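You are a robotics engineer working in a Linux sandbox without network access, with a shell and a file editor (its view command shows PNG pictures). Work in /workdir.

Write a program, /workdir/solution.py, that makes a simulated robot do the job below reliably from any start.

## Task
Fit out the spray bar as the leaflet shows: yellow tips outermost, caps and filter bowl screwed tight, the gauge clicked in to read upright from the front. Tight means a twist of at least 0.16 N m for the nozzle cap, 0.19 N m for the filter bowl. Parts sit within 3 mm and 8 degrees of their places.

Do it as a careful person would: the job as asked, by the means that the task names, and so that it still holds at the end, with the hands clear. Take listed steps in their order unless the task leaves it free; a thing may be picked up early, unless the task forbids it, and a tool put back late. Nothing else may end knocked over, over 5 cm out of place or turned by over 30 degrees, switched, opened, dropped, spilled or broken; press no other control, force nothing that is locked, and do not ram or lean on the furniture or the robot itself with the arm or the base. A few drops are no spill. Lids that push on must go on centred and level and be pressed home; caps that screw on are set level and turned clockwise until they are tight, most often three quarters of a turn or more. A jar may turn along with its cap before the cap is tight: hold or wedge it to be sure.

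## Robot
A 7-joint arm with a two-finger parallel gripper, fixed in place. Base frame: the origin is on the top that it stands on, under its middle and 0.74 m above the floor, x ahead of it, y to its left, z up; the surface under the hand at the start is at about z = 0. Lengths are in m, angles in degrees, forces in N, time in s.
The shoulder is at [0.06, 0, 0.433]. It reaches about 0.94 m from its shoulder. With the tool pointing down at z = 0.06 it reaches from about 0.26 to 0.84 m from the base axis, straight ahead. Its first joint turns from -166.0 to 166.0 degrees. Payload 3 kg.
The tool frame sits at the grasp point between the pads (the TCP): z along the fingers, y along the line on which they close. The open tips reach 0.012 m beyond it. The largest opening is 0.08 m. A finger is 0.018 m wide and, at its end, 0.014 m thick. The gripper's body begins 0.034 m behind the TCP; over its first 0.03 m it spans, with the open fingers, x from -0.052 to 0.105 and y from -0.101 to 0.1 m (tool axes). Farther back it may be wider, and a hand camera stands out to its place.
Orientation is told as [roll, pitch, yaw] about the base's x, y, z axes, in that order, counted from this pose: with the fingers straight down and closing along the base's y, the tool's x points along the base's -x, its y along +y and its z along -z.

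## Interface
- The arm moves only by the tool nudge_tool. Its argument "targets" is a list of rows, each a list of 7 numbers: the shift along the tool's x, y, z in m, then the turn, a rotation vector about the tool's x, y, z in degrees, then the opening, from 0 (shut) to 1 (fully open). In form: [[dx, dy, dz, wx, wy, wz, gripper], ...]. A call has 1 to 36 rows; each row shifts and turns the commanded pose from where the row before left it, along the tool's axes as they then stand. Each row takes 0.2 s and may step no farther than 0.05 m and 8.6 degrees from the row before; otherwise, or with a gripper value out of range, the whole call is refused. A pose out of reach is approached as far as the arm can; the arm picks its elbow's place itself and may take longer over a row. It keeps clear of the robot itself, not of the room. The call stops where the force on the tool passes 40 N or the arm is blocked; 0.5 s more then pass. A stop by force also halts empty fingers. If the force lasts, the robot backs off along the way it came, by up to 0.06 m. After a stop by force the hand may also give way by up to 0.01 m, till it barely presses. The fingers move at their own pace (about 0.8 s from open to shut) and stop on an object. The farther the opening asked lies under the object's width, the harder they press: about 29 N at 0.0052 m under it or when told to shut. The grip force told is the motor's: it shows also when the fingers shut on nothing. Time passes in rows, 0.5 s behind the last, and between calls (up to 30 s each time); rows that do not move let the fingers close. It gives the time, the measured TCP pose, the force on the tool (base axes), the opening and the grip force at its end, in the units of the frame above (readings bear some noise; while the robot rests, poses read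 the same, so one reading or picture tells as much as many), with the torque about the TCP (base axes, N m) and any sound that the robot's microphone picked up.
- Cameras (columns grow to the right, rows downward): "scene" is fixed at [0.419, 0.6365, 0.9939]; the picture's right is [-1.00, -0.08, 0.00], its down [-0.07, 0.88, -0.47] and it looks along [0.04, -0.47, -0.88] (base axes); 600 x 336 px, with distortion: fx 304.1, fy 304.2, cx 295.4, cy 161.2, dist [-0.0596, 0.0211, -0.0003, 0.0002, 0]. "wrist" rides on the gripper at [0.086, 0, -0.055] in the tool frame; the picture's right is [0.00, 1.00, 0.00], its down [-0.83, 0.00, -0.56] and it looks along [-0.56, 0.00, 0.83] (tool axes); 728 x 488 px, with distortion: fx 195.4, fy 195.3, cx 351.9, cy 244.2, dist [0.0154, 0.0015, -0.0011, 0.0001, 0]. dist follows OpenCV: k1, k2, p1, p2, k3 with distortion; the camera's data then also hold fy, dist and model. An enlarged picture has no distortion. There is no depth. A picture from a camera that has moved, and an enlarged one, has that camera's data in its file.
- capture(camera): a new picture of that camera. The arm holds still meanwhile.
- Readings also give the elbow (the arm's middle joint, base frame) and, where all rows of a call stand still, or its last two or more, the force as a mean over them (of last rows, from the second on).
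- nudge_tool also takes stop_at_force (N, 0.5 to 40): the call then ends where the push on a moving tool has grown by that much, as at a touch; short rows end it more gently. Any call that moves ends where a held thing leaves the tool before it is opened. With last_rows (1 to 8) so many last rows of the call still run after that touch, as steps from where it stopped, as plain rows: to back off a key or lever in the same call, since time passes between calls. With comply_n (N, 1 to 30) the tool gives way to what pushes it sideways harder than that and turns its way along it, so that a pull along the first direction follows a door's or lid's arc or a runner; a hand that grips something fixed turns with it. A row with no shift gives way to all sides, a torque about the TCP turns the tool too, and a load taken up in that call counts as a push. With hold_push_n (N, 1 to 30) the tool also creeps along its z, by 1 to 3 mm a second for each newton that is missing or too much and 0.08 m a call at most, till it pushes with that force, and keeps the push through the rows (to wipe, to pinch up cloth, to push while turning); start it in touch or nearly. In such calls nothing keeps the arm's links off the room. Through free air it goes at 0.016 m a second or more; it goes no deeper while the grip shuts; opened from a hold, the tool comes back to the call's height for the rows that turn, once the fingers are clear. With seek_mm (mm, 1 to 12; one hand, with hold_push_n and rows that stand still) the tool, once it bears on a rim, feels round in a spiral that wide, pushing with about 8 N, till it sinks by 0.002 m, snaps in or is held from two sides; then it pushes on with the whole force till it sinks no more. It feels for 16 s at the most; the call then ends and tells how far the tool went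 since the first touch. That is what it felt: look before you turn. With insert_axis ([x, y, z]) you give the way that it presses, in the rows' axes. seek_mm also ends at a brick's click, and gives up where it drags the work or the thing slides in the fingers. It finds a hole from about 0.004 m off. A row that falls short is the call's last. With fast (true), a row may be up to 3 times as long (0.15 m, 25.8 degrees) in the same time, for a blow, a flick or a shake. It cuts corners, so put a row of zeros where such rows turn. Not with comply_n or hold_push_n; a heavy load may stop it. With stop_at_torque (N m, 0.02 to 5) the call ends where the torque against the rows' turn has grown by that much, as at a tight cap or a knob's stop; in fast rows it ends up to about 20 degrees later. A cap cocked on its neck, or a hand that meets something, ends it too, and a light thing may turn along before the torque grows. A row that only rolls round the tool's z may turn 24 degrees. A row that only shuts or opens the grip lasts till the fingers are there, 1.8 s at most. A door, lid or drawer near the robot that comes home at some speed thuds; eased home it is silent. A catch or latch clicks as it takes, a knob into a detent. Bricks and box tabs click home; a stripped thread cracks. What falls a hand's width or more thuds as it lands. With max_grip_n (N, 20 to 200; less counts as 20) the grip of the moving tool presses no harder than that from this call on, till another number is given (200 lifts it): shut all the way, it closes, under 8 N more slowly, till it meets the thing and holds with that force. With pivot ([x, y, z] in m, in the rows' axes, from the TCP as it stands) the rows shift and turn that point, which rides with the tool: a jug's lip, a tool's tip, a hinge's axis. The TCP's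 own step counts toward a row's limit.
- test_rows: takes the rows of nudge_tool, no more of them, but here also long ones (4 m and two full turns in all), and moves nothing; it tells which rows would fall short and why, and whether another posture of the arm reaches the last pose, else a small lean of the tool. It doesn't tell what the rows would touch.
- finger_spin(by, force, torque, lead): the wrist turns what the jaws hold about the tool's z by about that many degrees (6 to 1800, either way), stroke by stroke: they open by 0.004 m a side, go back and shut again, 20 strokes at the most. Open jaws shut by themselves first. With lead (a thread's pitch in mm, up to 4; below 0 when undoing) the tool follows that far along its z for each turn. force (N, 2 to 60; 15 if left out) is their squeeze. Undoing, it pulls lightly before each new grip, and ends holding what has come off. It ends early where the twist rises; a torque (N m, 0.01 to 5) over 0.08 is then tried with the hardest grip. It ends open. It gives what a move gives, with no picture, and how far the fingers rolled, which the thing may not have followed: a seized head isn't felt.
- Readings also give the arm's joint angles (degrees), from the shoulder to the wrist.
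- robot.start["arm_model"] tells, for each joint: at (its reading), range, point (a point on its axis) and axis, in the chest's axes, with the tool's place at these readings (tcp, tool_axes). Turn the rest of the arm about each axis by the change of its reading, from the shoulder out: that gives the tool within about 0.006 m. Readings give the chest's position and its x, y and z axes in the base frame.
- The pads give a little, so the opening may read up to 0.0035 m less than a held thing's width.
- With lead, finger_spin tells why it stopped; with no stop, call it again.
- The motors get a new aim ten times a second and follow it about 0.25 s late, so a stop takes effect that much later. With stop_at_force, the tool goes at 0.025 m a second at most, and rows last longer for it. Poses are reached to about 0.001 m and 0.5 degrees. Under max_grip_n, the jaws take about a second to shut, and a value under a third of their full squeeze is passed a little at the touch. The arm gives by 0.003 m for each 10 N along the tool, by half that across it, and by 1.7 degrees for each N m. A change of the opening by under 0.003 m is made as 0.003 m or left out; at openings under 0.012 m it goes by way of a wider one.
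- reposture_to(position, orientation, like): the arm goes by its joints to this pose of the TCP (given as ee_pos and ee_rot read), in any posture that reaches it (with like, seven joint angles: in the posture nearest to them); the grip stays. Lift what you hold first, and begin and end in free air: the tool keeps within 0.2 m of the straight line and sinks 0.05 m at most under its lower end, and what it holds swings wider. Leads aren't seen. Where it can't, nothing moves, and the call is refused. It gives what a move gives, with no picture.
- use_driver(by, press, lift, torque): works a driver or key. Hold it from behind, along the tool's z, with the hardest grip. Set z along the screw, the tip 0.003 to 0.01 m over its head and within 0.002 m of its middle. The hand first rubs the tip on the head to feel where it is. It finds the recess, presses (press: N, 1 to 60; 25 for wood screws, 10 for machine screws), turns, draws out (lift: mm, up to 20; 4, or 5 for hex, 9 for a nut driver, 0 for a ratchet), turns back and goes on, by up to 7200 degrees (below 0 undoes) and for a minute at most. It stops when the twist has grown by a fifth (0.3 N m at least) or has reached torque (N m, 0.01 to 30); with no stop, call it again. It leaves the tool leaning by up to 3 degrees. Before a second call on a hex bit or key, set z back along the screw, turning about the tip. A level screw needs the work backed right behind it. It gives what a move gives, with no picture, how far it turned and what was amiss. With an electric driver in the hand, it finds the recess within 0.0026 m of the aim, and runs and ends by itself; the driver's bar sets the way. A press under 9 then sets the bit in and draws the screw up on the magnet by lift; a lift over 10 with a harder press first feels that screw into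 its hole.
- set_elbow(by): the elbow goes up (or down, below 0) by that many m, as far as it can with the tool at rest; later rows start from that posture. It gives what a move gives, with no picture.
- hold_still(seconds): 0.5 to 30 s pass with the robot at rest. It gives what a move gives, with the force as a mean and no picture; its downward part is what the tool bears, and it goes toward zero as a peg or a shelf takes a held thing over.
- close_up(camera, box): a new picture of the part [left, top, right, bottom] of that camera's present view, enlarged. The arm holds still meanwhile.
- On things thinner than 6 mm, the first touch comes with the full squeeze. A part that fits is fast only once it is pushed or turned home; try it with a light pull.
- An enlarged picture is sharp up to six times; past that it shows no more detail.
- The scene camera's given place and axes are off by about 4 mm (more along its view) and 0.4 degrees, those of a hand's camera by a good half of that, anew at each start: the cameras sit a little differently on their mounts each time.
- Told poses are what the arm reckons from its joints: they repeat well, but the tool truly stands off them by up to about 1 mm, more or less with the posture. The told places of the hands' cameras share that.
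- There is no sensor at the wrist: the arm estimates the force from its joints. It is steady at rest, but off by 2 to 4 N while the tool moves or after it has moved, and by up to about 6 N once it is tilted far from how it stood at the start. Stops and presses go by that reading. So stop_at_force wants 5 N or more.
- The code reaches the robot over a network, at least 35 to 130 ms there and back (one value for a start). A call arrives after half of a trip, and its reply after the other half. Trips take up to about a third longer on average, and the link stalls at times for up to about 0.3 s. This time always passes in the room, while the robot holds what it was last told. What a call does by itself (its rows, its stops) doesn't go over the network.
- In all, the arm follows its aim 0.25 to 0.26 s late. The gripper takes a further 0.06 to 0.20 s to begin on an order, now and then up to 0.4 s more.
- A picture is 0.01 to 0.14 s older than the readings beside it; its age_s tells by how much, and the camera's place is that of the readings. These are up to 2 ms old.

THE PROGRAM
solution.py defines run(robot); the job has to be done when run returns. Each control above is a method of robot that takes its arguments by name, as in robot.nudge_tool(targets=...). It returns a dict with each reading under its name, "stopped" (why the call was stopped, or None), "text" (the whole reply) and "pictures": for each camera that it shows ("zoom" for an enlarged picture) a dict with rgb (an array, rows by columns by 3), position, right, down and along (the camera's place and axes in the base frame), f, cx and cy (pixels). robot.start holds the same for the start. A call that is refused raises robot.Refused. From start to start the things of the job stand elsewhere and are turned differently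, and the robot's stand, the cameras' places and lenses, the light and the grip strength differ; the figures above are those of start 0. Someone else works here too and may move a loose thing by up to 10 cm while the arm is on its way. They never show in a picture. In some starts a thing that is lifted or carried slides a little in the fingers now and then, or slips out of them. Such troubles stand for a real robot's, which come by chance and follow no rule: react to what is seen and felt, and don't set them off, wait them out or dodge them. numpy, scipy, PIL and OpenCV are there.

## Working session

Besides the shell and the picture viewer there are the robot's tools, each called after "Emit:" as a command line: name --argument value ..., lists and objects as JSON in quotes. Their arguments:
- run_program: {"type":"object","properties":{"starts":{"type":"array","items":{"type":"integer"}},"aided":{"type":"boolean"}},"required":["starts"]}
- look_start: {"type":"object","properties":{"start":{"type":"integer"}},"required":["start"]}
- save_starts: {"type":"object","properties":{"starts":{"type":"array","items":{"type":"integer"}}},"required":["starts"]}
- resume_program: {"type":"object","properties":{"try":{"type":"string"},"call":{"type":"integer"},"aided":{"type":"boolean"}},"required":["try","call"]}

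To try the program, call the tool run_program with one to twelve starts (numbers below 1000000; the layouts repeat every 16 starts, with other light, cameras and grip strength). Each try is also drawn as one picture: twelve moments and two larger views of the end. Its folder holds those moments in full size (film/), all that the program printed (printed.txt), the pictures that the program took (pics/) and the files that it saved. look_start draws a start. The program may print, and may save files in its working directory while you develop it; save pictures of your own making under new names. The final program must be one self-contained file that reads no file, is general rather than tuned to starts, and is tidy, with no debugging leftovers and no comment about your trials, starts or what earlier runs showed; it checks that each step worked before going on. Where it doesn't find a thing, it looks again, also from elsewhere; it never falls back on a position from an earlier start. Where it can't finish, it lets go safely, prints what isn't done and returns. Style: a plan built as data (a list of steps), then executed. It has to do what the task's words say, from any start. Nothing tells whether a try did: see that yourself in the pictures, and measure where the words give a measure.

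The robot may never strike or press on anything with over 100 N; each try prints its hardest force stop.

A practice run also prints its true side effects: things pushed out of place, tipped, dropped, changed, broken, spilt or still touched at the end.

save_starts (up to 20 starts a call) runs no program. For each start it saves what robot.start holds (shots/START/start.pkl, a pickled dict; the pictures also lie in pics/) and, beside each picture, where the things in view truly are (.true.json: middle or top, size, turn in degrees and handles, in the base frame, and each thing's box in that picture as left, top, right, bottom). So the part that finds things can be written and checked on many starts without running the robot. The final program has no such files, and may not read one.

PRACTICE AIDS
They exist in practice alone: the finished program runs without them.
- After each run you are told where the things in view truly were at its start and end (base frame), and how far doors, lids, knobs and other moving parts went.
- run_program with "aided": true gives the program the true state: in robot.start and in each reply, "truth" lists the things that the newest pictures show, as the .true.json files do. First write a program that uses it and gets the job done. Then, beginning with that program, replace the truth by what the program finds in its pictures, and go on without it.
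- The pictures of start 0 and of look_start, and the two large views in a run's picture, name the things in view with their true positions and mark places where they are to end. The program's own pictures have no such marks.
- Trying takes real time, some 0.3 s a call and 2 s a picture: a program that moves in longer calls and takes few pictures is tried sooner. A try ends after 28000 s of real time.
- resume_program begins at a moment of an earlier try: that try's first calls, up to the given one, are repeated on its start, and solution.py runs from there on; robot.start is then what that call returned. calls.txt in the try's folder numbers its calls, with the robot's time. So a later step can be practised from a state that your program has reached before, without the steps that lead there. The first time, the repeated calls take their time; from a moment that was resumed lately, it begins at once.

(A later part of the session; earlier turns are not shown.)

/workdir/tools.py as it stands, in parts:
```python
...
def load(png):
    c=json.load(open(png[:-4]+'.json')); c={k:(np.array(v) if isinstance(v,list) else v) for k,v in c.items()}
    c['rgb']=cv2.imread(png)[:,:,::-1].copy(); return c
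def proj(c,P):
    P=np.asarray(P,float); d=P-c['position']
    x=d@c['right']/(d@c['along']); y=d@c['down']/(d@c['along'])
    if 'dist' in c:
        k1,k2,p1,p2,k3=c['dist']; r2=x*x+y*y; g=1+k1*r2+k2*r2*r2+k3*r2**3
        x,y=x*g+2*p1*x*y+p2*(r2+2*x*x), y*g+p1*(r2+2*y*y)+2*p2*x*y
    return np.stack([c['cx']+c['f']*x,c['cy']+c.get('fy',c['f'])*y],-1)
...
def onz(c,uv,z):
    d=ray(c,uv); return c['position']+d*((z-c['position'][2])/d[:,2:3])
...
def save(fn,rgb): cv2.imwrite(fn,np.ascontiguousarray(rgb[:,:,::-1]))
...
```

View /workdir/v/a.png

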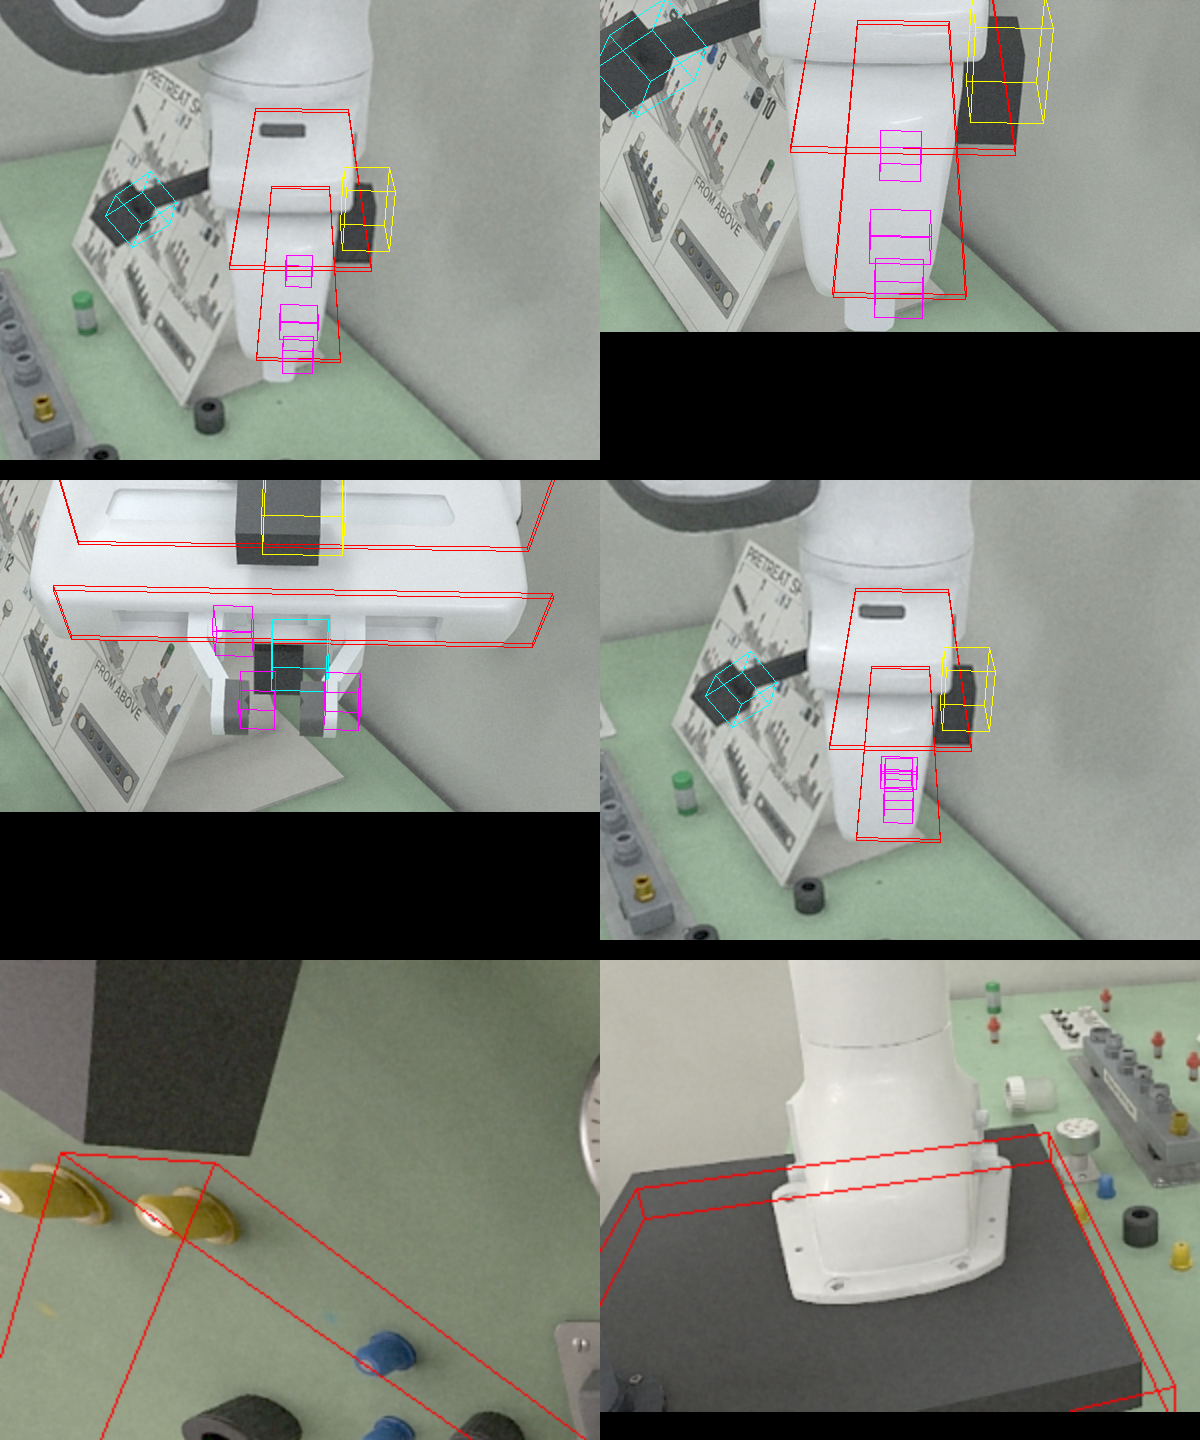

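```bash
cd /workdir
cat > m6.py <<'EOF'
from meas import *
o=np.array([.5216,.0977,0]); u=np.array([.2838-.5216,-.141-.0977,0]); u/=np.linalg.norm(u); v=np.array([-u[1],u[0],0]); print(np.degrees(np.arctan2(u[1],u[0])))
def orth(c,u0,u1,v0,v1,z,res,g=.05):
    U,V=np.meshgrid(np.arange(u0,u1,res),np.arange(v1,v0,-res)); P=o+U[...,None]*u+V[...,None]*v+[0,0,z]
    uv=proj(c,P).astype(np.float32); im=cv2.remap(c['rgb'],uv[...,0],uv[...,1],cv2.INTER_CUBIC); im=(255*(im/255.)**.7).astype(np.uint8); w=im.copy()
    for k in np.arange(-1,1,g):
        cv2.line(w,(int((k-u0)/res),0),(int((k-u0)/res),9999),(255,255*int(abs(k)>1e-6),0)); cv2.line(w,(0,int((v1-k)/res)),(9999,int((v1-k)/res)),(255,255*int(abs(k)>1e-6),0))
    return cv2.addWeighted(im,.7,w,.3,0)
c=load('runs/004_start0/pics/012_wrist.png')
a=orth(c,-.3,.5,-.06,.06,.045,.0006); b=orth(c,-.3,.5,-.09,.42,.003,.0006)
save('v/a.png',np.vstack([a,b]))
B=lambda p:np.array([(p-o)@u,(p-o)@v,p[2]])*1e3
c=load('runs/004_start0/pics/002_wrist.png'); F=lambda x,y:[727-(x-728),487-(y-488)]
for p in ((1008,834),(1247,834)): print('foot',B(onz(c,F(*p),0.002)[0]))
for p in ((1019,674),(1229,674)): print('top',B(onz(c,F(*p),0.265)[0]))
for p in ((893,771),(1335,771)): print('bench',B(onz(c,F(*p),0)[0]))
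print('seals',B(np.array([.591,.19,0])),B(np.array([.687,.286,0])),'gauge',B(np.array([.223,-.046,0])),'leaflet',B(np.array([.597,-.207,0])))
c=load('runs/004_start0/pics/027_wrist.png'); p=onz(c,[42.5,91.5],.1)[0]; print('plate corner',p*1e3,[(z,onz(c,[125,97.5],z)[0,:2]*1e3) for z in (.06,.07,.08)])
EOF
python3 m6.py
```

```text
-134.89178144755138
foot [-48.61 175.97   2.  ]
foot [373.84 174.35   2.  ]
top [-41.78 306.17 265.  ]
top [361.9  302.84 265.  ]
bench [-455.24  389.93    0.  ]
bench [757.47 383.51   0.  ]
seals [-114.37  -15.98    0.  ] [-250.13  -15.72    0.  ] gauge [ 312.55 -110.12    0.  ] leaflet [162.65 268.46   0.  ]
plate corner [ 146.28 -129.09  100.  ] [(0.06, array([ 142.38, -132.58])), (0.07, array([ 149.03, -126.28])), (0.08, array([ 155.69, -119.97]))]
```

View /workdir/v/a.png

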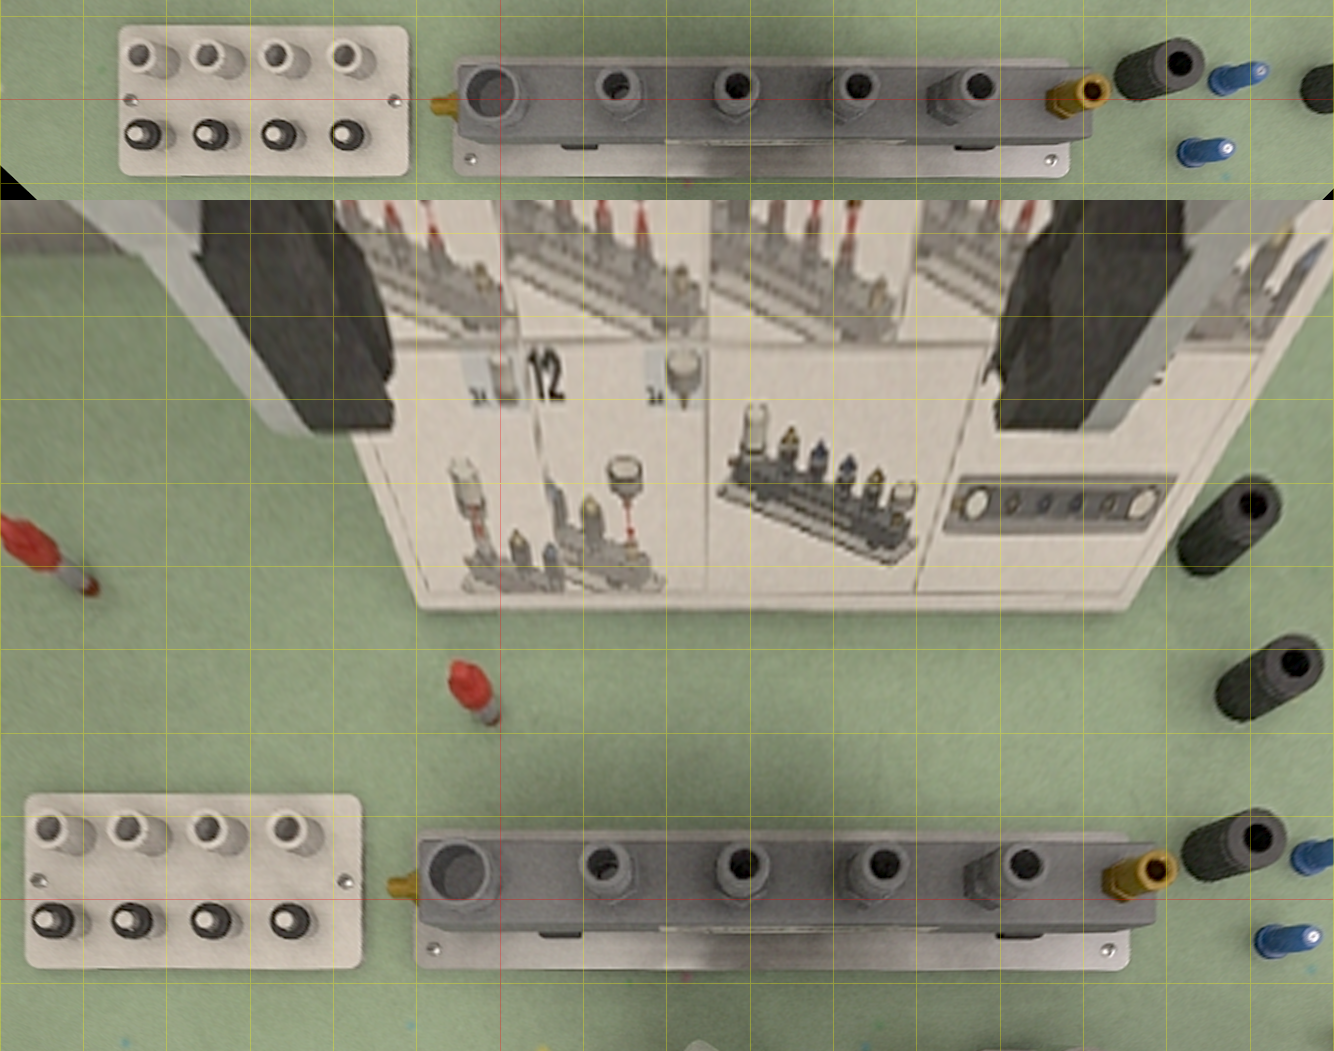

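```bash
cd /workdir
mkdir -p src && cat > src/a_geometry.py <<'EOF'
"""Fits out the pretreat spray bar: finds the parts with the wrist camera and puts them on in the leaflet's order."""
from dataclasses import dataclass, replace

import cv2
import numpy as np
from scipy import ndimage
from scipy.spatial.transform import Rotation

MM = 1e-3
UP = np.array([0., 0., 1.])
TOOL_DOWN = np.diag([-1., 1., -1.])


class Trouble(Exception):
    """Something did not go as it should."""


# ---------------------------------------------------------------- geometry

def unit(vector):
    return vector / np.maximum(np.linalg.norm(vector, axis=-1, keepdims=True), 1e-12)


def turn(rotation_vector):
    """The matrix of a rotation vector given in degrees."""
    return Rotation.from_rotvec(rotation_vector, degrees=True).as_matrix()


def angle_between(a, b):
    return np.degrees(np.arccos(np.clip(unit(a) @ unit(b), -1, 1)))


def bearing(vector):
    return np.degrees(np.arctan2(vector[..., 1], vector[..., 0]))


def level(heading):
    """The level unit vector of a heading."""
    return np.array([np.cos(np.radians(heading)), np.sin(np.radians(heading)), 0.])


def tool_axes(heading, lean=0.):
    """Tool axes with the camera facing the heading and the fingers leaning that way from straight down."""
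    return turn(UP * heading) @ turn([0, -lean, 0]) @ TOOL_DOWN


def lattice(*ranges):
    """All combinations of the ranges, one to a row."""
    return np.stack(np.meshgrid(*ranges, indexing='ij'), -1).reshape(-1, len(ranges))


@dataclass
class Frame:
    """An origin and three axes (columns)."""
    origin: np.ndarray
    axes: np.ndarray

    @staticmethod
    def on_bench(x, y, heading):
        return Frame(np.array([x, y, 0.]), turn(UP * heading))

    def outer(self, points):
        return np.asarray(points) @ self.axes.T + self.origin

    def inner(self, points):
        return (np.asarray(points) - self.origin) @ self.axes

    def __matmul__(self, other):
        return Frame(self.outer(other.origin), self.axes @ other.axes)

    def inverse(self):
        return Frame(-self.origin @ self.axes, self.axes.T)

    def shifted(self, by):
        return Frame(self.origin + by, self.axes)


BASE = Frame(np.zeros(3), np.eye(3))


@dataclass
class Pose:
    """Where a round part is: the middle of its foot, and its axis from the foot to the head."""
    foot: np.ndarray
    axis: np.ndarray

    def at(self, height):
        return self.foot + self.axis * height

    def outer(self, frame):
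        return Pose(frame.outer(self.foot), frame.axes @ self.axis)

    def inner(self, frame):
        return Pose(frame.inner(self.foot), self.axis @ frame.axes)


class Box:
    def __init__(self, frame, low, high):
        self.frame, self.low, self.high = frame, np.minimum(low, high), np.maximum(low, high)

    def distance(self, points):
        beyond = np.abs(self.frame.inner(points) - (self.low + self.high) / 2) - (self.high - self.low) / 2
        return np.linalg.norm(np.maximum(beyond, 0), axis=-1) + np.minimum(beyond.max(-1), 0)

    def hides(self, eye, points, margin=0.):
        """Which of the points lie behind the box, seen from the eye."""
        start = self.frame.inner(eye)
        way = self.frame.inner(points) - start + 1e-12
        a, b = (self.low - margin - start) / way, (self.high + margin - start) / way
        near, far = np.minimum(a, b).max(-1), np.maximum(a, b).min(-1)
        return (near < far) & (near < 1) & (far > 0)

    def skin(self, pitch):
        """Points all over the surface."""
        points = lattice(*(np.linspace(a, b, int(np.ceil((b - a) / pitch)) + 1) for a, b in zip(self.low, self.high)))
        return self.frame.outer(points[(np.isclose(points, self.low) | np.isclose(points, self.high)).any(1)])


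class Cylinder:
    def __init__(self, pose, radius, height):
        self.pose, self.radius, self.height = pose, radius, height

    def distance(self, points):
        offset = points - self.pose.at(self.height / 2)
        along = offset @ self.pose.axis
        out = np.sqrt(np.maximum((offset * offset).sum(-1) - along ** 2, 0)) - self.radius
        over = np.abs(along) - self.height / 2
        return np.hypot(np.maximum(out, 0), np.maximum(over, 0)) + np.minimum(np.maximum(out, over), 0)


def clearance(points, obstacles):
    """The distance from each point to the nearest obstacle."""
    nearest = np.ones(points.shape[:-1])
    for obstacle in obstacles:
        nearest = np.minimum(nearest, obstacle.distance(points))
    return nearest


# ---------------------------------------------------------------- the robot's own shape

PAD_MIDDLE = np.array([0., 0., 0.0034])
STAND = Box(BASE, (-0.22, -0.133, 0.062), (0.147, 0.23, 0.102))
ROBOT_BODY = [
    STAND,
    Box(BASE, (-0.10, -0.10, 0.10), (0.07, 0.10, 0.25)),
    Cylinder(Pose(np.array([0.06, 0., 0.10]), UP), 0.074, 0.40),
    Cylinder(Pose(np.array([-0.17, 0.17, 0.10]), UP), 0.05, 1.2),
]
HAND_BODY = [
    Box(BASE, (-0.021, -0.101, -0.055), (0.021, 0.101, -0.034)),
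    Box(BASE, (-0.027, -0.103, -0.075), (0.027, 0.103, -0.055)),
    Box(BASE, (-0.032, -0.104, -0.135), (0.032, 0.104, -0.075)),
    Box(BASE, (-0.052, -0.016, -0.086), (-0.025, 0.016, -0.045)),
    Box(BASE, (0.03, -0.006, -0.098), (0.08, 0.006, -0.066)),
    Box(Frame(np.array([0.086, 0., -0.055]), turn([0, -34, 0])), (-0.015, -0.015, -0.028), (0.015, 0.015, 0.)),
]


def finger_boxes(gap):
    """The two fingers in the tool frame: pad, shank and root."""
    return [Box(BASE, (-half, side * (gap / 2 + inside), top), (half, side * (gap / 2 + outside), bottom))
            for side in (-1, 1)
            for half, inside, outside, top, bottom in ((0.009, 0., 0.0145, -0.006, 0.012),
                                                       (0.010, 0.009, 0.022, -0.018, -0.006),
                                                       (0.011, 0.013, 0.027, -0.034, -0.018))]

EOF
cat > src/b_vision.py <<'EOF'

# ---------------------------------------------------------------- pictures

# Mixes of log red, green and blue that make a colour stand out against the bench.
CHANNELS = {
    'red': (1., -1., 0.),
    'yellow': (0.7, 0.3, -1.),
    'blue': (-0.7, -0.3, 1.),
    'green': (-0.8, 1., -0.2),
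    'dark': (-1 / 3, -1 / 3, -1 / 3),
    'light': (1 / 3, 1 / 3, 1 / 3),
    'pale': (1.2, -1.8, 1.2),
    'bench': (-0.5, 1., -0.5),
}


class View:
    """A picture, the frame of its camera (right, down, along) and the boxes of the hand that are in its way."""

    def __init__(self, picture, camera, blockers=()):
        self.camera, self.blockers = camera, list(blockers)
        self.focal = np.array([picture['f'], picture.get('fy', picture['f'])])
        self.centre = np.array([picture['cx'], picture['cy']])
        self.dist = np.array(picture.get('dist', np.zeros(5)), float)
        self.size = np.array(picture['rgb'].shape[1::-1])
        self.log = np.log(cv2.GaussianBlur(picture['rgb'].astype(np.float32), (0, 0), 0.7) + 8)

    def project(self, points):
        local = self.camera.inner(points)
        depth = np.maximum(local[..., 2], 1e-3)
        x, y = np.clip(local[..., 0] / depth, -5, 5), np.clip(local[..., 1] / depth, -5, 5)
        k1, k2, p1, p2, k3 = self.dist
        r2 = x * x + y * y
        gain = 1 + r2 * (k1 + r2 * (k2 + r2 * k3))
        bent = [x * gain + 2 * p1 * x * y + p2 * (r2 + 2 * x * x), y * gain + 2 * p2 * x * y + p1 * (r2 + 2 * y * y)]
        return np.stack(bent, -1) * self.focal + self.centre

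    def shows(self, points, margin=0.001):
        pixels = self.project(points)
        shown = ((pixels > 3) & (pixels < self.size - 4)).all(-1) & (self.camera.inner(points)[..., 2] > 0.01)
        for box in self.blockers:
            shown &= ~box.hides(self.camera.origin, points, margin)
        return shown

    def pixels_per_metre(self, point):
        return self.focal[0] / self.camera.inner(point)[2]

    def channel(self, name):
        return self.log @ np.float32(CHANNELS[name])


def sample(image, pixels):
    return ndimage.map_coordinates(image, [pixels[..., 1], pixels[..., 0]], order=1, mode='nearest')


def find_edges(view, image, points, tangents, outward, reach):
    """For points of a contour: the steepest outward fall of the image nearby, as pixels, normals and strengths."""
    pixels = view.project(points)
    normals = unit(view.project(points + 1e-5 * tangents) - pixels)[:, ::-1] * (1, -1)
    normals *= np.sign(((view.project(points + 1e-5 * outward) - pixels) * normals).sum(1))[:, None]
    steps = np.arange(-reach - 1.5, reach + 1.6, 0.5)
    profile = sample(image, pixels[:, None] + steps[:, None] * normals[:, None])
    fall = profile[:, :-4] + profile[:, 1:-3] - profile[:, 3:-1] - profile[:, 4:]
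    steps = steps[2:-2]
    best = (fall * (1 - 0.3 * (steps / reach) ** 2))[:, 1:-1].argmax(1) + 1
    before, peak, after = (fall[np.arange(len(best)), best + k] for k in (-1, 0, 1))
    offset = steps[best] + 0.5 * np.clip(0.5 * (before - after) / np.minimum(before - 2 * peak + after, -1e-6), -1, 1)
    return pixels + offset[:, None] * normals, normals, peak / 2


def solve(residuals, count):
    """One Gauss-Newton step from zero."""
    now = residuals(np.zeros(count))
    slopes = np.stack([(residuals(step) - now) / 1e-3 for step in np.eye(count) * 1e-3], 1)
    return -np.linalg.lstsq(slopes, now, rcond=None)[0]


class Shape:
    """A solid of revolution. Its outline is a list of (radius, height, coloured) in mm, where coloured
    tells whether the stretch that ends there stands out in the channel."""

    def __init__(self, channel, outline, contrast=0.12):
        table = np.array(outline, float)
        self.channel, self.contrast = channel, contrast
        self.r, self.z, self.coloured = table[:, 0] * MM, table[:, 1] * MM, table[1:, 2] > 0
        self.radius, self.height = self.r.max(), self.z.max()

    def looks_coloured(self, eye, points):
        """Whether the rays from the eye through the points first meet a coloured stretch (all in own axes)."""
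        way = points - eye
        nearest, coloured = np.full(len(points), np.inf), np.zeros(len(points), bool)
        with np.errstate(all='ignore'):
            for r0, z0, r1, z1, flag in zip(self.r, self.z, self.r[1:], self.z[1:], self.coloured):
                if z0 == z1:
                    t = (z0 - eye[2]) / way[:, 2]
                    r = np.linalg.norm(eye[:2] + t[:, None] * way[:, :2], axis=1)
                    hits = [(t, (r - r0) * (r - r1) <= 0)]
                else:
                    slope = (r1 - r0) / (z1 - z0)
                    start, gain = r0 + slope * (eye[2] - z0), slope * way[:, 2]
                    a = (way[:, :2] ** 2).sum(1) - gain ** 2
                    b = way[:, :2] @ eye[:2] - start * gain
                    root = np.sqrt(b * b - a * (eye[:2] @ eye[:2] - start ** 2))
                    hits = [(t, (eye[2] + t * way[:, 2] - z0) * (eye[2] + t * way[:, 2] - z1) <= 0)
                            for t in ((-b - root) / a, (-b + root) / a)]
                for t, valid in hits:
                    first = valid & (t > 0) & (t < nearest)
                    nearest[first], coloured[first] = t[first], flag
        return coloured

    def contour(self, pose, view):
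        """The visible border of the coloured area: points, tangents and outward directions."""
        across = unit(np.cross(pose.axis, view.camera.origin - pose.foot + 1e-7))
        frame = Frame(pose.foot, np.stack([np.cross(across, pose.axis), across, pose.axis], 1))
        eye = frame.inner(view.camera.origin)
        pitch = (self.radius + self.height) / 50
        points, tangents = [], []
        for r, z in zip(self.r, self.z):
            angles = np.linspace(0, 2 * np.pi, int(2 * np.pi * r / pitch), endpoint=False)
            points.append(np.stack([r * np.cos(angles), r * np.sin(angles), z + 0 * angles], 1))
            tangents.append(np.stack([-np.sin(angles), np.cos(angles), 0 * angles], 1))
        for r0, z0, r1, z1 in zip(self.r, self.z, self.r[1:], self.z[1:]):
            cosine = 2 if z0 == z1 else (r0 + (r1 - r0) / (z1 - z0) * (eye[2] - z0)) / max(eye[0], 1e-9)
            if abs(cosine) < 1:
                shares = np.arange(0.5, abs(z1 - z0) / pitch)[:, None] * pitch / abs(z1 - z0)
                for side in (-1, 1):
                    radial = np.array([cosine, side * np.sqrt(1 - cosine ** 2), 0])
                    a, b = radial * r0 + UP * z0, radial * r1 + UP * z1
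                    points.append(a + (b - a) * shares)
                    tangents.append(unit(b - a) + 0 * shares)
        points, tangents = np.vstack(points), np.vstack(tangents)
        aside = unit(np.cross(tangents, points - eye))
        left, right = (self.looks_coloured(eye, points + side * 3e-5 * aside) for side in (-1, 1))
        keep = (left != right) & view.shows(frame.outer(points))
        outward = np.where(left[:, None], aside, -aside)
        return frame.outer(points[keep]), tangents[keep] @ frame.axes.T, outward[keep] @ frame.axes.T

    def search(self, pose, view, span, plane=np.eye(3)[:2]):
        """The best of a grid of shifts of the pose in a plane, and how well its contour lies on edges."""
        points, _, outward = (array[::2] for array in self.contour(pose, view))
        if len(points) < 8:
            return pose, 0.
        image, score = view.channel(self.channel), 0.
        while span > 0.0003:
            pitch = span / 6
            shifts = lattice(*[np.arange(-6, 7) * pitch] * 2) @ plane
            aside = outward * max(0.8 * pitch, 1.2 / view.pixels_per_metre(pose.foot))
            inside, outside = (sample(image, view.project(points + shifts[:, None] + side * aside)) for side in (-1, 1))
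            scores = np.clip((inside - outside) / (3 * self.contrast), -1, 1).mean(1)
            score, shift = scores.max(), shifts[scores.argmax()]
            pose, points, span = Pose(pose.foot + shift, pose.axis), points + shift, span / 4
        return pose, score

    def fit(self, pose, views, shift_doubt, turn_doubt=(0, 0, 0), axes=np.eye(3), expected=None):
        """Fits the contour to the edges of the views. The doubts (m and degrees, in the given axes) tell how far
        it may stray from the expected pose. Gives the pose and the share of the contour that lies on edges."""
        expected = expected or pose
        doubts = np.r_[shift_doubt, np.radians(turn_doubt), 0.4] + 1e-9
        images = [view.channel(self.channel) for view in views]
        swell, quality = 0., 0.
        for reach in (9, 6, 4, 3, 2.5, 2.5):
            hub = pose.at(self.height / 2)
            strayed = np.r_[(hub - expected.at(self.height / 2)) @ axes, np.cross(expected.axis, pose.axis) @ axes, swell]
            slopes, errors, on_edge = [np.eye(7)], [-strayed / doubts], []
            for view, image in zip(views, images):
                points, tangents, outward = self.contour(pose, view)
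                if len(points) < 12:
                    continue
                edges, normals, strength = find_edges(view, image, points, tangents, outward, reach)
                pixels = view.project(points)
                error = ((edges - pixels) * normals).sum(1) - swell
                moves = [axis + 0 * points for axis in axes.T] + [np.cross(axis, points - hub) for axis in axes.T]
                slope = np.stack([((view.project(points + 1e-6 * move) - pixels) * normals).sum(1) / 1e-6
                                  for move in moves] + [np.ones(len(points))], 1)
                sharp = np.clip(strength / self.contrast - 0.5, 0, 1)
                weight = np.sqrt(sharp / (1 + (3 * error / reach) ** 2) * 50 / len(points))
                slopes.append(slope * doubts * weight[:, None])
                errors.append(error * weight)
                on_edge.append(np.mean((np.abs(error) < 1.8) & (strength > self.contrast)))
            if not on_edge:
                return pose, 0.
            step = np.linalg.lstsq(np.vstack(slopes), np.concatenate(errors), rcond=None)[0] * doubts
            axis = turn(np.degrees(axes @ step[3:6])) @ pose.axis
            pose = Pose(hub + axes @ step[:3] - axis * self.height / 2, axis)
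            swell, quality = swell + step[6], float(np.mean(on_edge))
        return pose, quality


def pad_edges():
    """Edges of the black pads of the open hand, in the tool frame: points, tangents and outward directions."""
    shares = np.linspace(0, 1, 14)[:, None]
    rows = []
    for side in (-1, 1):
        for a, b, outward in (((-9, 41, -5.35), (-9, 46, -5.35), (0, 0, -1)),
                              ((9, 42.5, 9.4), (9, 47.5, 9.4), (0, 0, 1)),
                              ((9, 49.3, -4), (9, 49.3, 7), (0, 1, 0))):
            a, b, outward = (np.array(vector) * (1, side, 1) for vector in (a, b, outward))
            rows.append(np.stack([(a + (b - a) * shares) * MM, unit(b - a) + 0 * shares, outward + 0 * shares]))
    return np.concatenate(rows, 1)


def fit_mount(pictures, told):
    """The camera's true frame in the tool frame, from pictures of the open fingers, and the share of edges found."""
    points, tangents, outward = pad_edges()
    views = [View(picture, told) for picture in pictures]
    images = [view.channel('dark') for view in views]
    doubts = np.array([2 * MM] * 3 + [0.15] * 3)

    def place(change):
        for view in views:
            view.camera = Frame(told.origin + change[:3] * doubts[:3], turn(change[3:] * doubts[3:]) @ told.axes)

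    def contrast(change):
        place(change)
        return sum(np.clip(sample(image, view.project(points - outward * 0.6 * MM))
                           - sample(image, view.project(points + outward * 0.6 * MM)), -0.5, 0.5).sum()
                   for view, image in zip(views, images))

    shifts = lattice(*[np.arange(-3, 3.1, 0.4)] * 3)
    change = max((np.r_[shift, 0, 0, 0] for shift in shifts[np.linalg.norm(shifts, axis=1) < 3.6]), key=contrast)
    for reach in (6, 4, 3, 2.5, 2.5):
        place(change)
        found = [find_edges(view, image, points, tangents, outward, reach) for view, image in zip(views, images)]

        def errors(step):
            place(change + step)
            return np.concatenate([((view.project(points) - edges) * normals).sum(1)
                                   for view, (edges, normals, _) in zip(views, found)])

        sharp = np.concatenate([strength for _, _, strength in found]) > 0.15
        weight = sharp * np.sqrt(1 / (1 + (4 * errors(0) / reach) ** 2) / len(views))
        change = change + solve(lambda step: np.r_[errors(step) * weight, change + step], 6)
    quality = np.mean(sharp & (np.abs(errors(0)) < 1))
    return views[0].camera, quality

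EOF
cat > src/d_arm.py <<'EOF'

# ---------------------------------------------------------------- the arm

class Kinematics:
    """The arm's model, for many postures at once."""

    def __init__(self, start):
        model = start['arm_model']
        chest = Frame(np.array(start['chest position']), np.array(start['chest axes']).T)
        self.rest = np.array(model['at'])
        self.low, self.high = np.array(model['range']).T
        self.points, self.hinges = chest.outer(model['point']), unit(np.array(model['axis']) @ chest.axes.T)
        self.tool = chest @ Frame(np.array(model['tcp']), Rotation.from_matrix(np.array(model['tool_axes']).T).as_matrix())
        self.shoulder = self.points[1]

    def forward(self, postures):
        """TCP, tool axes, and a point and the axis of each joint."""
        rotation, shift = np.tile(np.eye(3), (len(postures), 1, 1)), np.zeros((len(postures), 3))
        points, hinges = [], []
        for point, hinge, angle in zip(self.points, self.hinges, (postures - self.rest).T):
            points.append(rotation @ point + shift)
            hinges.append(rotation @ hinge)
            rotation = rotation @ turn(angle[:, None] * hinge)
            shift = points[-1] - rotation @ point
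        return rotation @ self.tool.origin + shift, rotation @ self.tool.axes, np.stack(points, 1), np.stack(hinges, 1)

    def inverse(self, origins, axes, postures, margin=3.):
        """Postures near the given ones that reach the poses, and which of them do."""
        for _ in range(30):
            tcp, now, points, hinges = self.forward(postures)
            twist = Rotation.from_matrix(axes @ now.transpose(0, 2, 1)).as_rotvec()
            error = np.hstack([origins - tcp, 0.3 * twist])
            slopes = np.concatenate([np.cross(hinges, tcp[:, None] - points), 0.3 * hinges], 2)
            for _ in range(2):
                normal = slopes.transpose(0, 2, 1) @ slopes + 2e-4 * np.eye(6)
                step = np.degrees(slopes @ np.linalg.solve(normal, error[..., None]))[..., 0]
                stuck = ((postures <= self.low + margin) & (step < 0)) | ((postures >= self.high - margin) & (step > 0))
                slopes = slopes * ~stuck[..., None]
            step *= np.minimum(1, 20 / (np.abs(step).max(1, keepdims=True) + 1e-9))
            postures = np.clip(postures + step, self.low + margin, self.high - margin)
        return postures, np.linalg.norm(error, axis=1) < 3e-4

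    def seeds(self, origins, axes):
        """First guesses for each pose: the plain posture, and the wrist swung to either side."""
        azimuth = bearing(origins - self.shoulder)
        heading = bearing(axes[:, :, 1]) - 90
        guesses = []
        for swing in ((0, 0, 0, 0), (-28, 9, -95, 77), (28, -9, 95, -77), (25, -39, -55, 45), (-25, 39, 55, -45)):
            roll = (azimuth - heading + swing[3] + 225) % 360 - 225
            guesses.append(np.stack([azimuth + swing[0], 30 + 0 * roll, swing[1] + 0 * roll, 135 + 0 * roll,
                                     swing[2] + 0 * roll, 15 + 0 * roll, roll], 1))
        return np.clip(np.stack(guesses, 1), self.low, self.high)

    def link_clearance(self, postures, obstacles):
        """How far the links from the elbow to the flange stay from the obstacles."""
        tcp, axes, points, _ = self.forward(postures)
        elbow, wrist, pointing = points[:, 3], points[:, 4], axes[:, :, 2]
        balls = [(elbow + (wrist - elbow) * share, radius)
                 for share, radius in ((0, 0.09), (0.25, 0.08), (0.5, 0.08), (0.75, 0.085), (1, 0.075))]
        balls += [(tcp - pointing * back, radius) for back, radius in ((0.13, 0.047), (0.17, 0.05), (0.21, 0.055), (0.25, 0.05))]
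        centres = np.stack([centre for centre, _ in balls], 1)
        return (clearance(centres, obstacles) - [radius for _, radius in balls]).min(1)


class Arm:
    """Moves the tool and takes pictures. The rows of a move add up on the commanded pose, which aim follows."""

    def __init__(self, robot):
        self.robot, self.model = robot, Kinematics(robot.start)
        self.read(robot.start)
        self.aim, self.opening = self.tool, min(self.gap, 0.08)
        self.lens = robot.start['pictures']['wrist']
        self.told_mount = self.mount = self.tool.inverse() @ self.told_camera(self.lens)

    def read(self, reply):
        self.reply = reply
        axes = Rotation.from_euler('xyz', reply['ee_rot'], degrees=True).as_matrix() @ TOOL_DOWN
        self.tool = Frame(np.array(reply['ee_pos']), axes)
        self.posture, self.gap = np.array(reply['joint angles']), reply['finger_gap']
        self.force = np.array(reply['ft_force'])
        return reply['stopped']

    def call(self, control, **arguments):
        """Runs a control that leaves the tool wherever it ends."""
        stopped = self.read(getattr(self.robot, control)(**arguments))
        self.aim = self.tool
        return stopped

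    def move(self, goal, step=0.03, opening=None, rest=0, **options):
        """Moves the tool along a straight line. Gives the reason if it was stopped."""
        if opening is not None:
            self.opening = opening
        shift = goal.origin - self.aim.origin
        twist = Rotation.from_matrix(self.aim.axes.T @ goal.axes).as_rotvec(degrees=True)
        count = int(max(1, np.ceil(np.linalg.norm(shift) / step), np.ceil(np.linalg.norm(twist) / 6)))
        grip = float(np.clip(self.opening / 0.08, 0, 1))
        rows = [[*(shift / count @ self.aim.axes @ turn(twist * k / count)).tolist(), *(twist / count).tolist(), grip]
                for k in range(count)] + [[0.] * 6 + [grip]] * rest
        for first in range(0, len(rows), 36):
            stopped = self.read(self.robot.nudge_tool(targets=rows[first:first + 36], **options))
            if stopped:
                self.aim = self.tool
                return stopped
        strayed = np.linalg.norm(self.tool.origin - goal.origin) > 1.3 * MM
        self.aim = self.tool if strayed else goal
        return None

    def reach(self, goal, step=0.03):
        """A move through free air that has to arrive."""
        for _ in range(3):
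            stopped = self.move(goal, step)
            if stopped:
                raise Trouble(f'the arm was stopped ({stopped})')
            if self.aim is goal:
                return
        if np.linalg.norm(self.tool.origin - goal.origin) > 3 * MM:
            raise Trouble('the arm fell short')

    def set_opening(self, opening, **options):
        self.move(self.aim, opening=opening, **options)

    def swing(self, goal, posture):
        """Goes to a pose by the joints."""
        angles = Rotation.from_matrix(goal.axes @ TOOL_DOWN).as_euler('xyz', degrees=True)
        try:
            stopped = self.call('reposture_to', position=goal.origin.tolist(), orientation=angles.tolist(),
                                like=posture.tolist())
        except self.robot.Refused as refusal:
            raise Trouble(f'the arm refused a move ({refusal})') from None
        if stopped or np.linalg.norm(self.tool.origin - goal.origin) > 5 * MM:
            raise Trouble(f'the arm did not arrive ({stopped})')
        self.aim = goal

    @staticmethod
    def told_camera(picture):
        axes = np.stack([picture['right'], picture['down'], picture['along']], 1)
        return Frame(np.array(picture['position']), Rotation.from_matrix(axes).as_matrix())

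    def picture(self, point=None, width=None):
        """The wrist camera's whole picture, or one enlarged to show that width around a point."""
        self.read(self.robot.hold_still(seconds=0.5))
        if point is None:
            return self.robot.capture(camera='wrist')['pictures']['wrist']
        whole = View(self.lens, self.tool @ self.mount)
        zoom = np.clip(whole.size[1] / (width * whole.pixels_per_metre(point)), 1.2, 6)
        half = whole.size / zoom / 2
        middle = np.clip(whole.project(point), half, whole.size - half)
        box = [int(edge) for edge in (*(middle - half), *(middle + half))]
        return self.robot.close_up(camera='wrist', box=box)['pictures']['zoom']

    def look(self, point=None, width=None):
        picture = self.picture(point, width)
        tool = self.told_camera(picture) @ self.told_mount.inverse()
        blockers = [Box(tool @ box.frame, box.low, box.high) for box in finger_boxes(self.gap) + HAND_BODY[:1]]
        view = View(picture, tool @ self.mount, blockers)
        view.tool = tool
        return view

EOF
cat > dev_common.py <<'EOF'

import pickle as _pickle, time as _time
class Tap:
    """dev only: logs every call and keeps the pictures"""
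    def __init__(s, robot):
        s._r = robot; s.start = robot.start; s.Refused = robot.Refused; s.n = 0; s.f = open('log.txt', 'w', buffering=1)
    def note(s, *a): print('  #', *a, file=s.f)
    def __getattr__(s, name):
        def call(**kw):
            short = {k: (f'{len(v)} rows sum {np.round(np.sum(v, 0)[:6] * [1e3, 1e3, 1e3, 1, 1, 1], 1).tolist()} g {v[-1][6] * 80:.1f}' if k == 'targets' else np.round(v, 3).tolist() if isinstance(v, (list, float)) else v) for k, v in kw.items()}
            try: r = getattr(s._r, name)(**kw)
            except s.Refused as e:
                print('REFUSED', name, short, e, file=s.f); raise
            s.n += 1
            if name in ('capture', 'close_up'): print(s.n, name, file=s.f)
            elif name == 'test_rows': print(s.n, name, r['text'], file=s.f)
            elif name != 'hold_still' or kw['seconds'] > .5:
                extra = [l for l in r['text'].split('\n') if l.split(':')[0] not in r or l.startswith('stopped')]
                print(s.n, name, short, '->', r['time'], r['ee_pos'], r['ee_rot'], 'F', r['ft_force'], 'T', r['torque'], 'gap', r['finger_gap'], r['gripper_force'], r['stopped'] or '', extra or '',
                      {k: v for k, v in r.items() if k not in ('stopped', 'text', 'time', 'ee_pos', 'ee_rot', 'ft_force', 'torque', 'finger_gap', 'gripper_force', 'joint angles', 'elbow', 'chest position', 'chest axes', 'pictures', 'truth') and not k.startswith('joints allow')} or '',
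                      r['joint angles'] if name == 'reposture_to' else '', file=s.f)
            return r
        return call
EOF
cat > ex5.py <<'EOF'
def run(robot):
    robot = Tap(robot); arm = Arm(robot); out = dict(start={k: v for k, v in robot.start.items() if k != 'pictures'}, told=arm.told_mount.__dict__, wide=[], fingers=[])
    az0 = bearing(arm.tool.origin - arm.model.shoulder)
    for az in sorted((-60, 0, 60), key=lambda a: -a * np.sign(az0)):
        goal = Frame(arm.model.shoulder * (1, 1, 0) + level(az) * 0.36 + UP * 0.36, tool_axes(az, -15))
        q, ok = arm.model.inverse(goal.origin[None], goal.axes[None], arm.model.seeds(goal.origin[None], goal.axes[None])[:, 0])
        arm.swing(goal, q[0])
        out['wide'].append(arm.picture()); out['fingers'].append(arm.picture(arm.tool.origin, 0.085))
        robot.note((arm.tool.inverse() @ arm.told_camera(out['wide'][-1])).origin, arm.told_mount.origin)
    _pickle.dump(out, open('out.pkl', 'wb'))
EOF
cat src/a_geometry.py src/b_vision.py src/d_arm.py dev_common.py ex5.py > solution.py && python3 -c "
import pickle, numpy as np
from solution import *
d=pickle.load(open('shots/0/start.pkl','rb')); m=Kinematics(d)
for s in range(1,4):
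    e=pickle.load(open(f'shots/{s}/start.pkl','rb')); print(m.forward(np.array([e['joint angles']]))[0], e['ee_pos'])
print(m.forward(np.array([[-59.1, 20.4, 8.7, 160.3, -97.4, 2.9, 1.5]]))[0])
g=Frame(np.array([.3,.2,.36]),tool_axes(60,-15)); print(m.inverse(g.origin[None],g.axes[None],m.seeds(g.origin[None],g.axes[None])[:,0]))
"
```

```text
[[ 0.45118752 -0.17828648  0.30804709]] [0.4505, -0.1789, 0.308]
[[ 0.48354293 -0.04045351  0.34747721]] [0.4835, -0.0408, 0.3477]
[[ 0.30636192 -0.27919647  0.3666626 ]] [0.306, -0.2794, 0.3666]
[[ 0.29316306 -0.13776941  0.10983899]]
(array([[ 45.30667114, -28.28045975,  -3.07043882, 155.7436436 ,
         -6.34375947,  66.99897368, -13.9626842 ]]), array([ True]))
```

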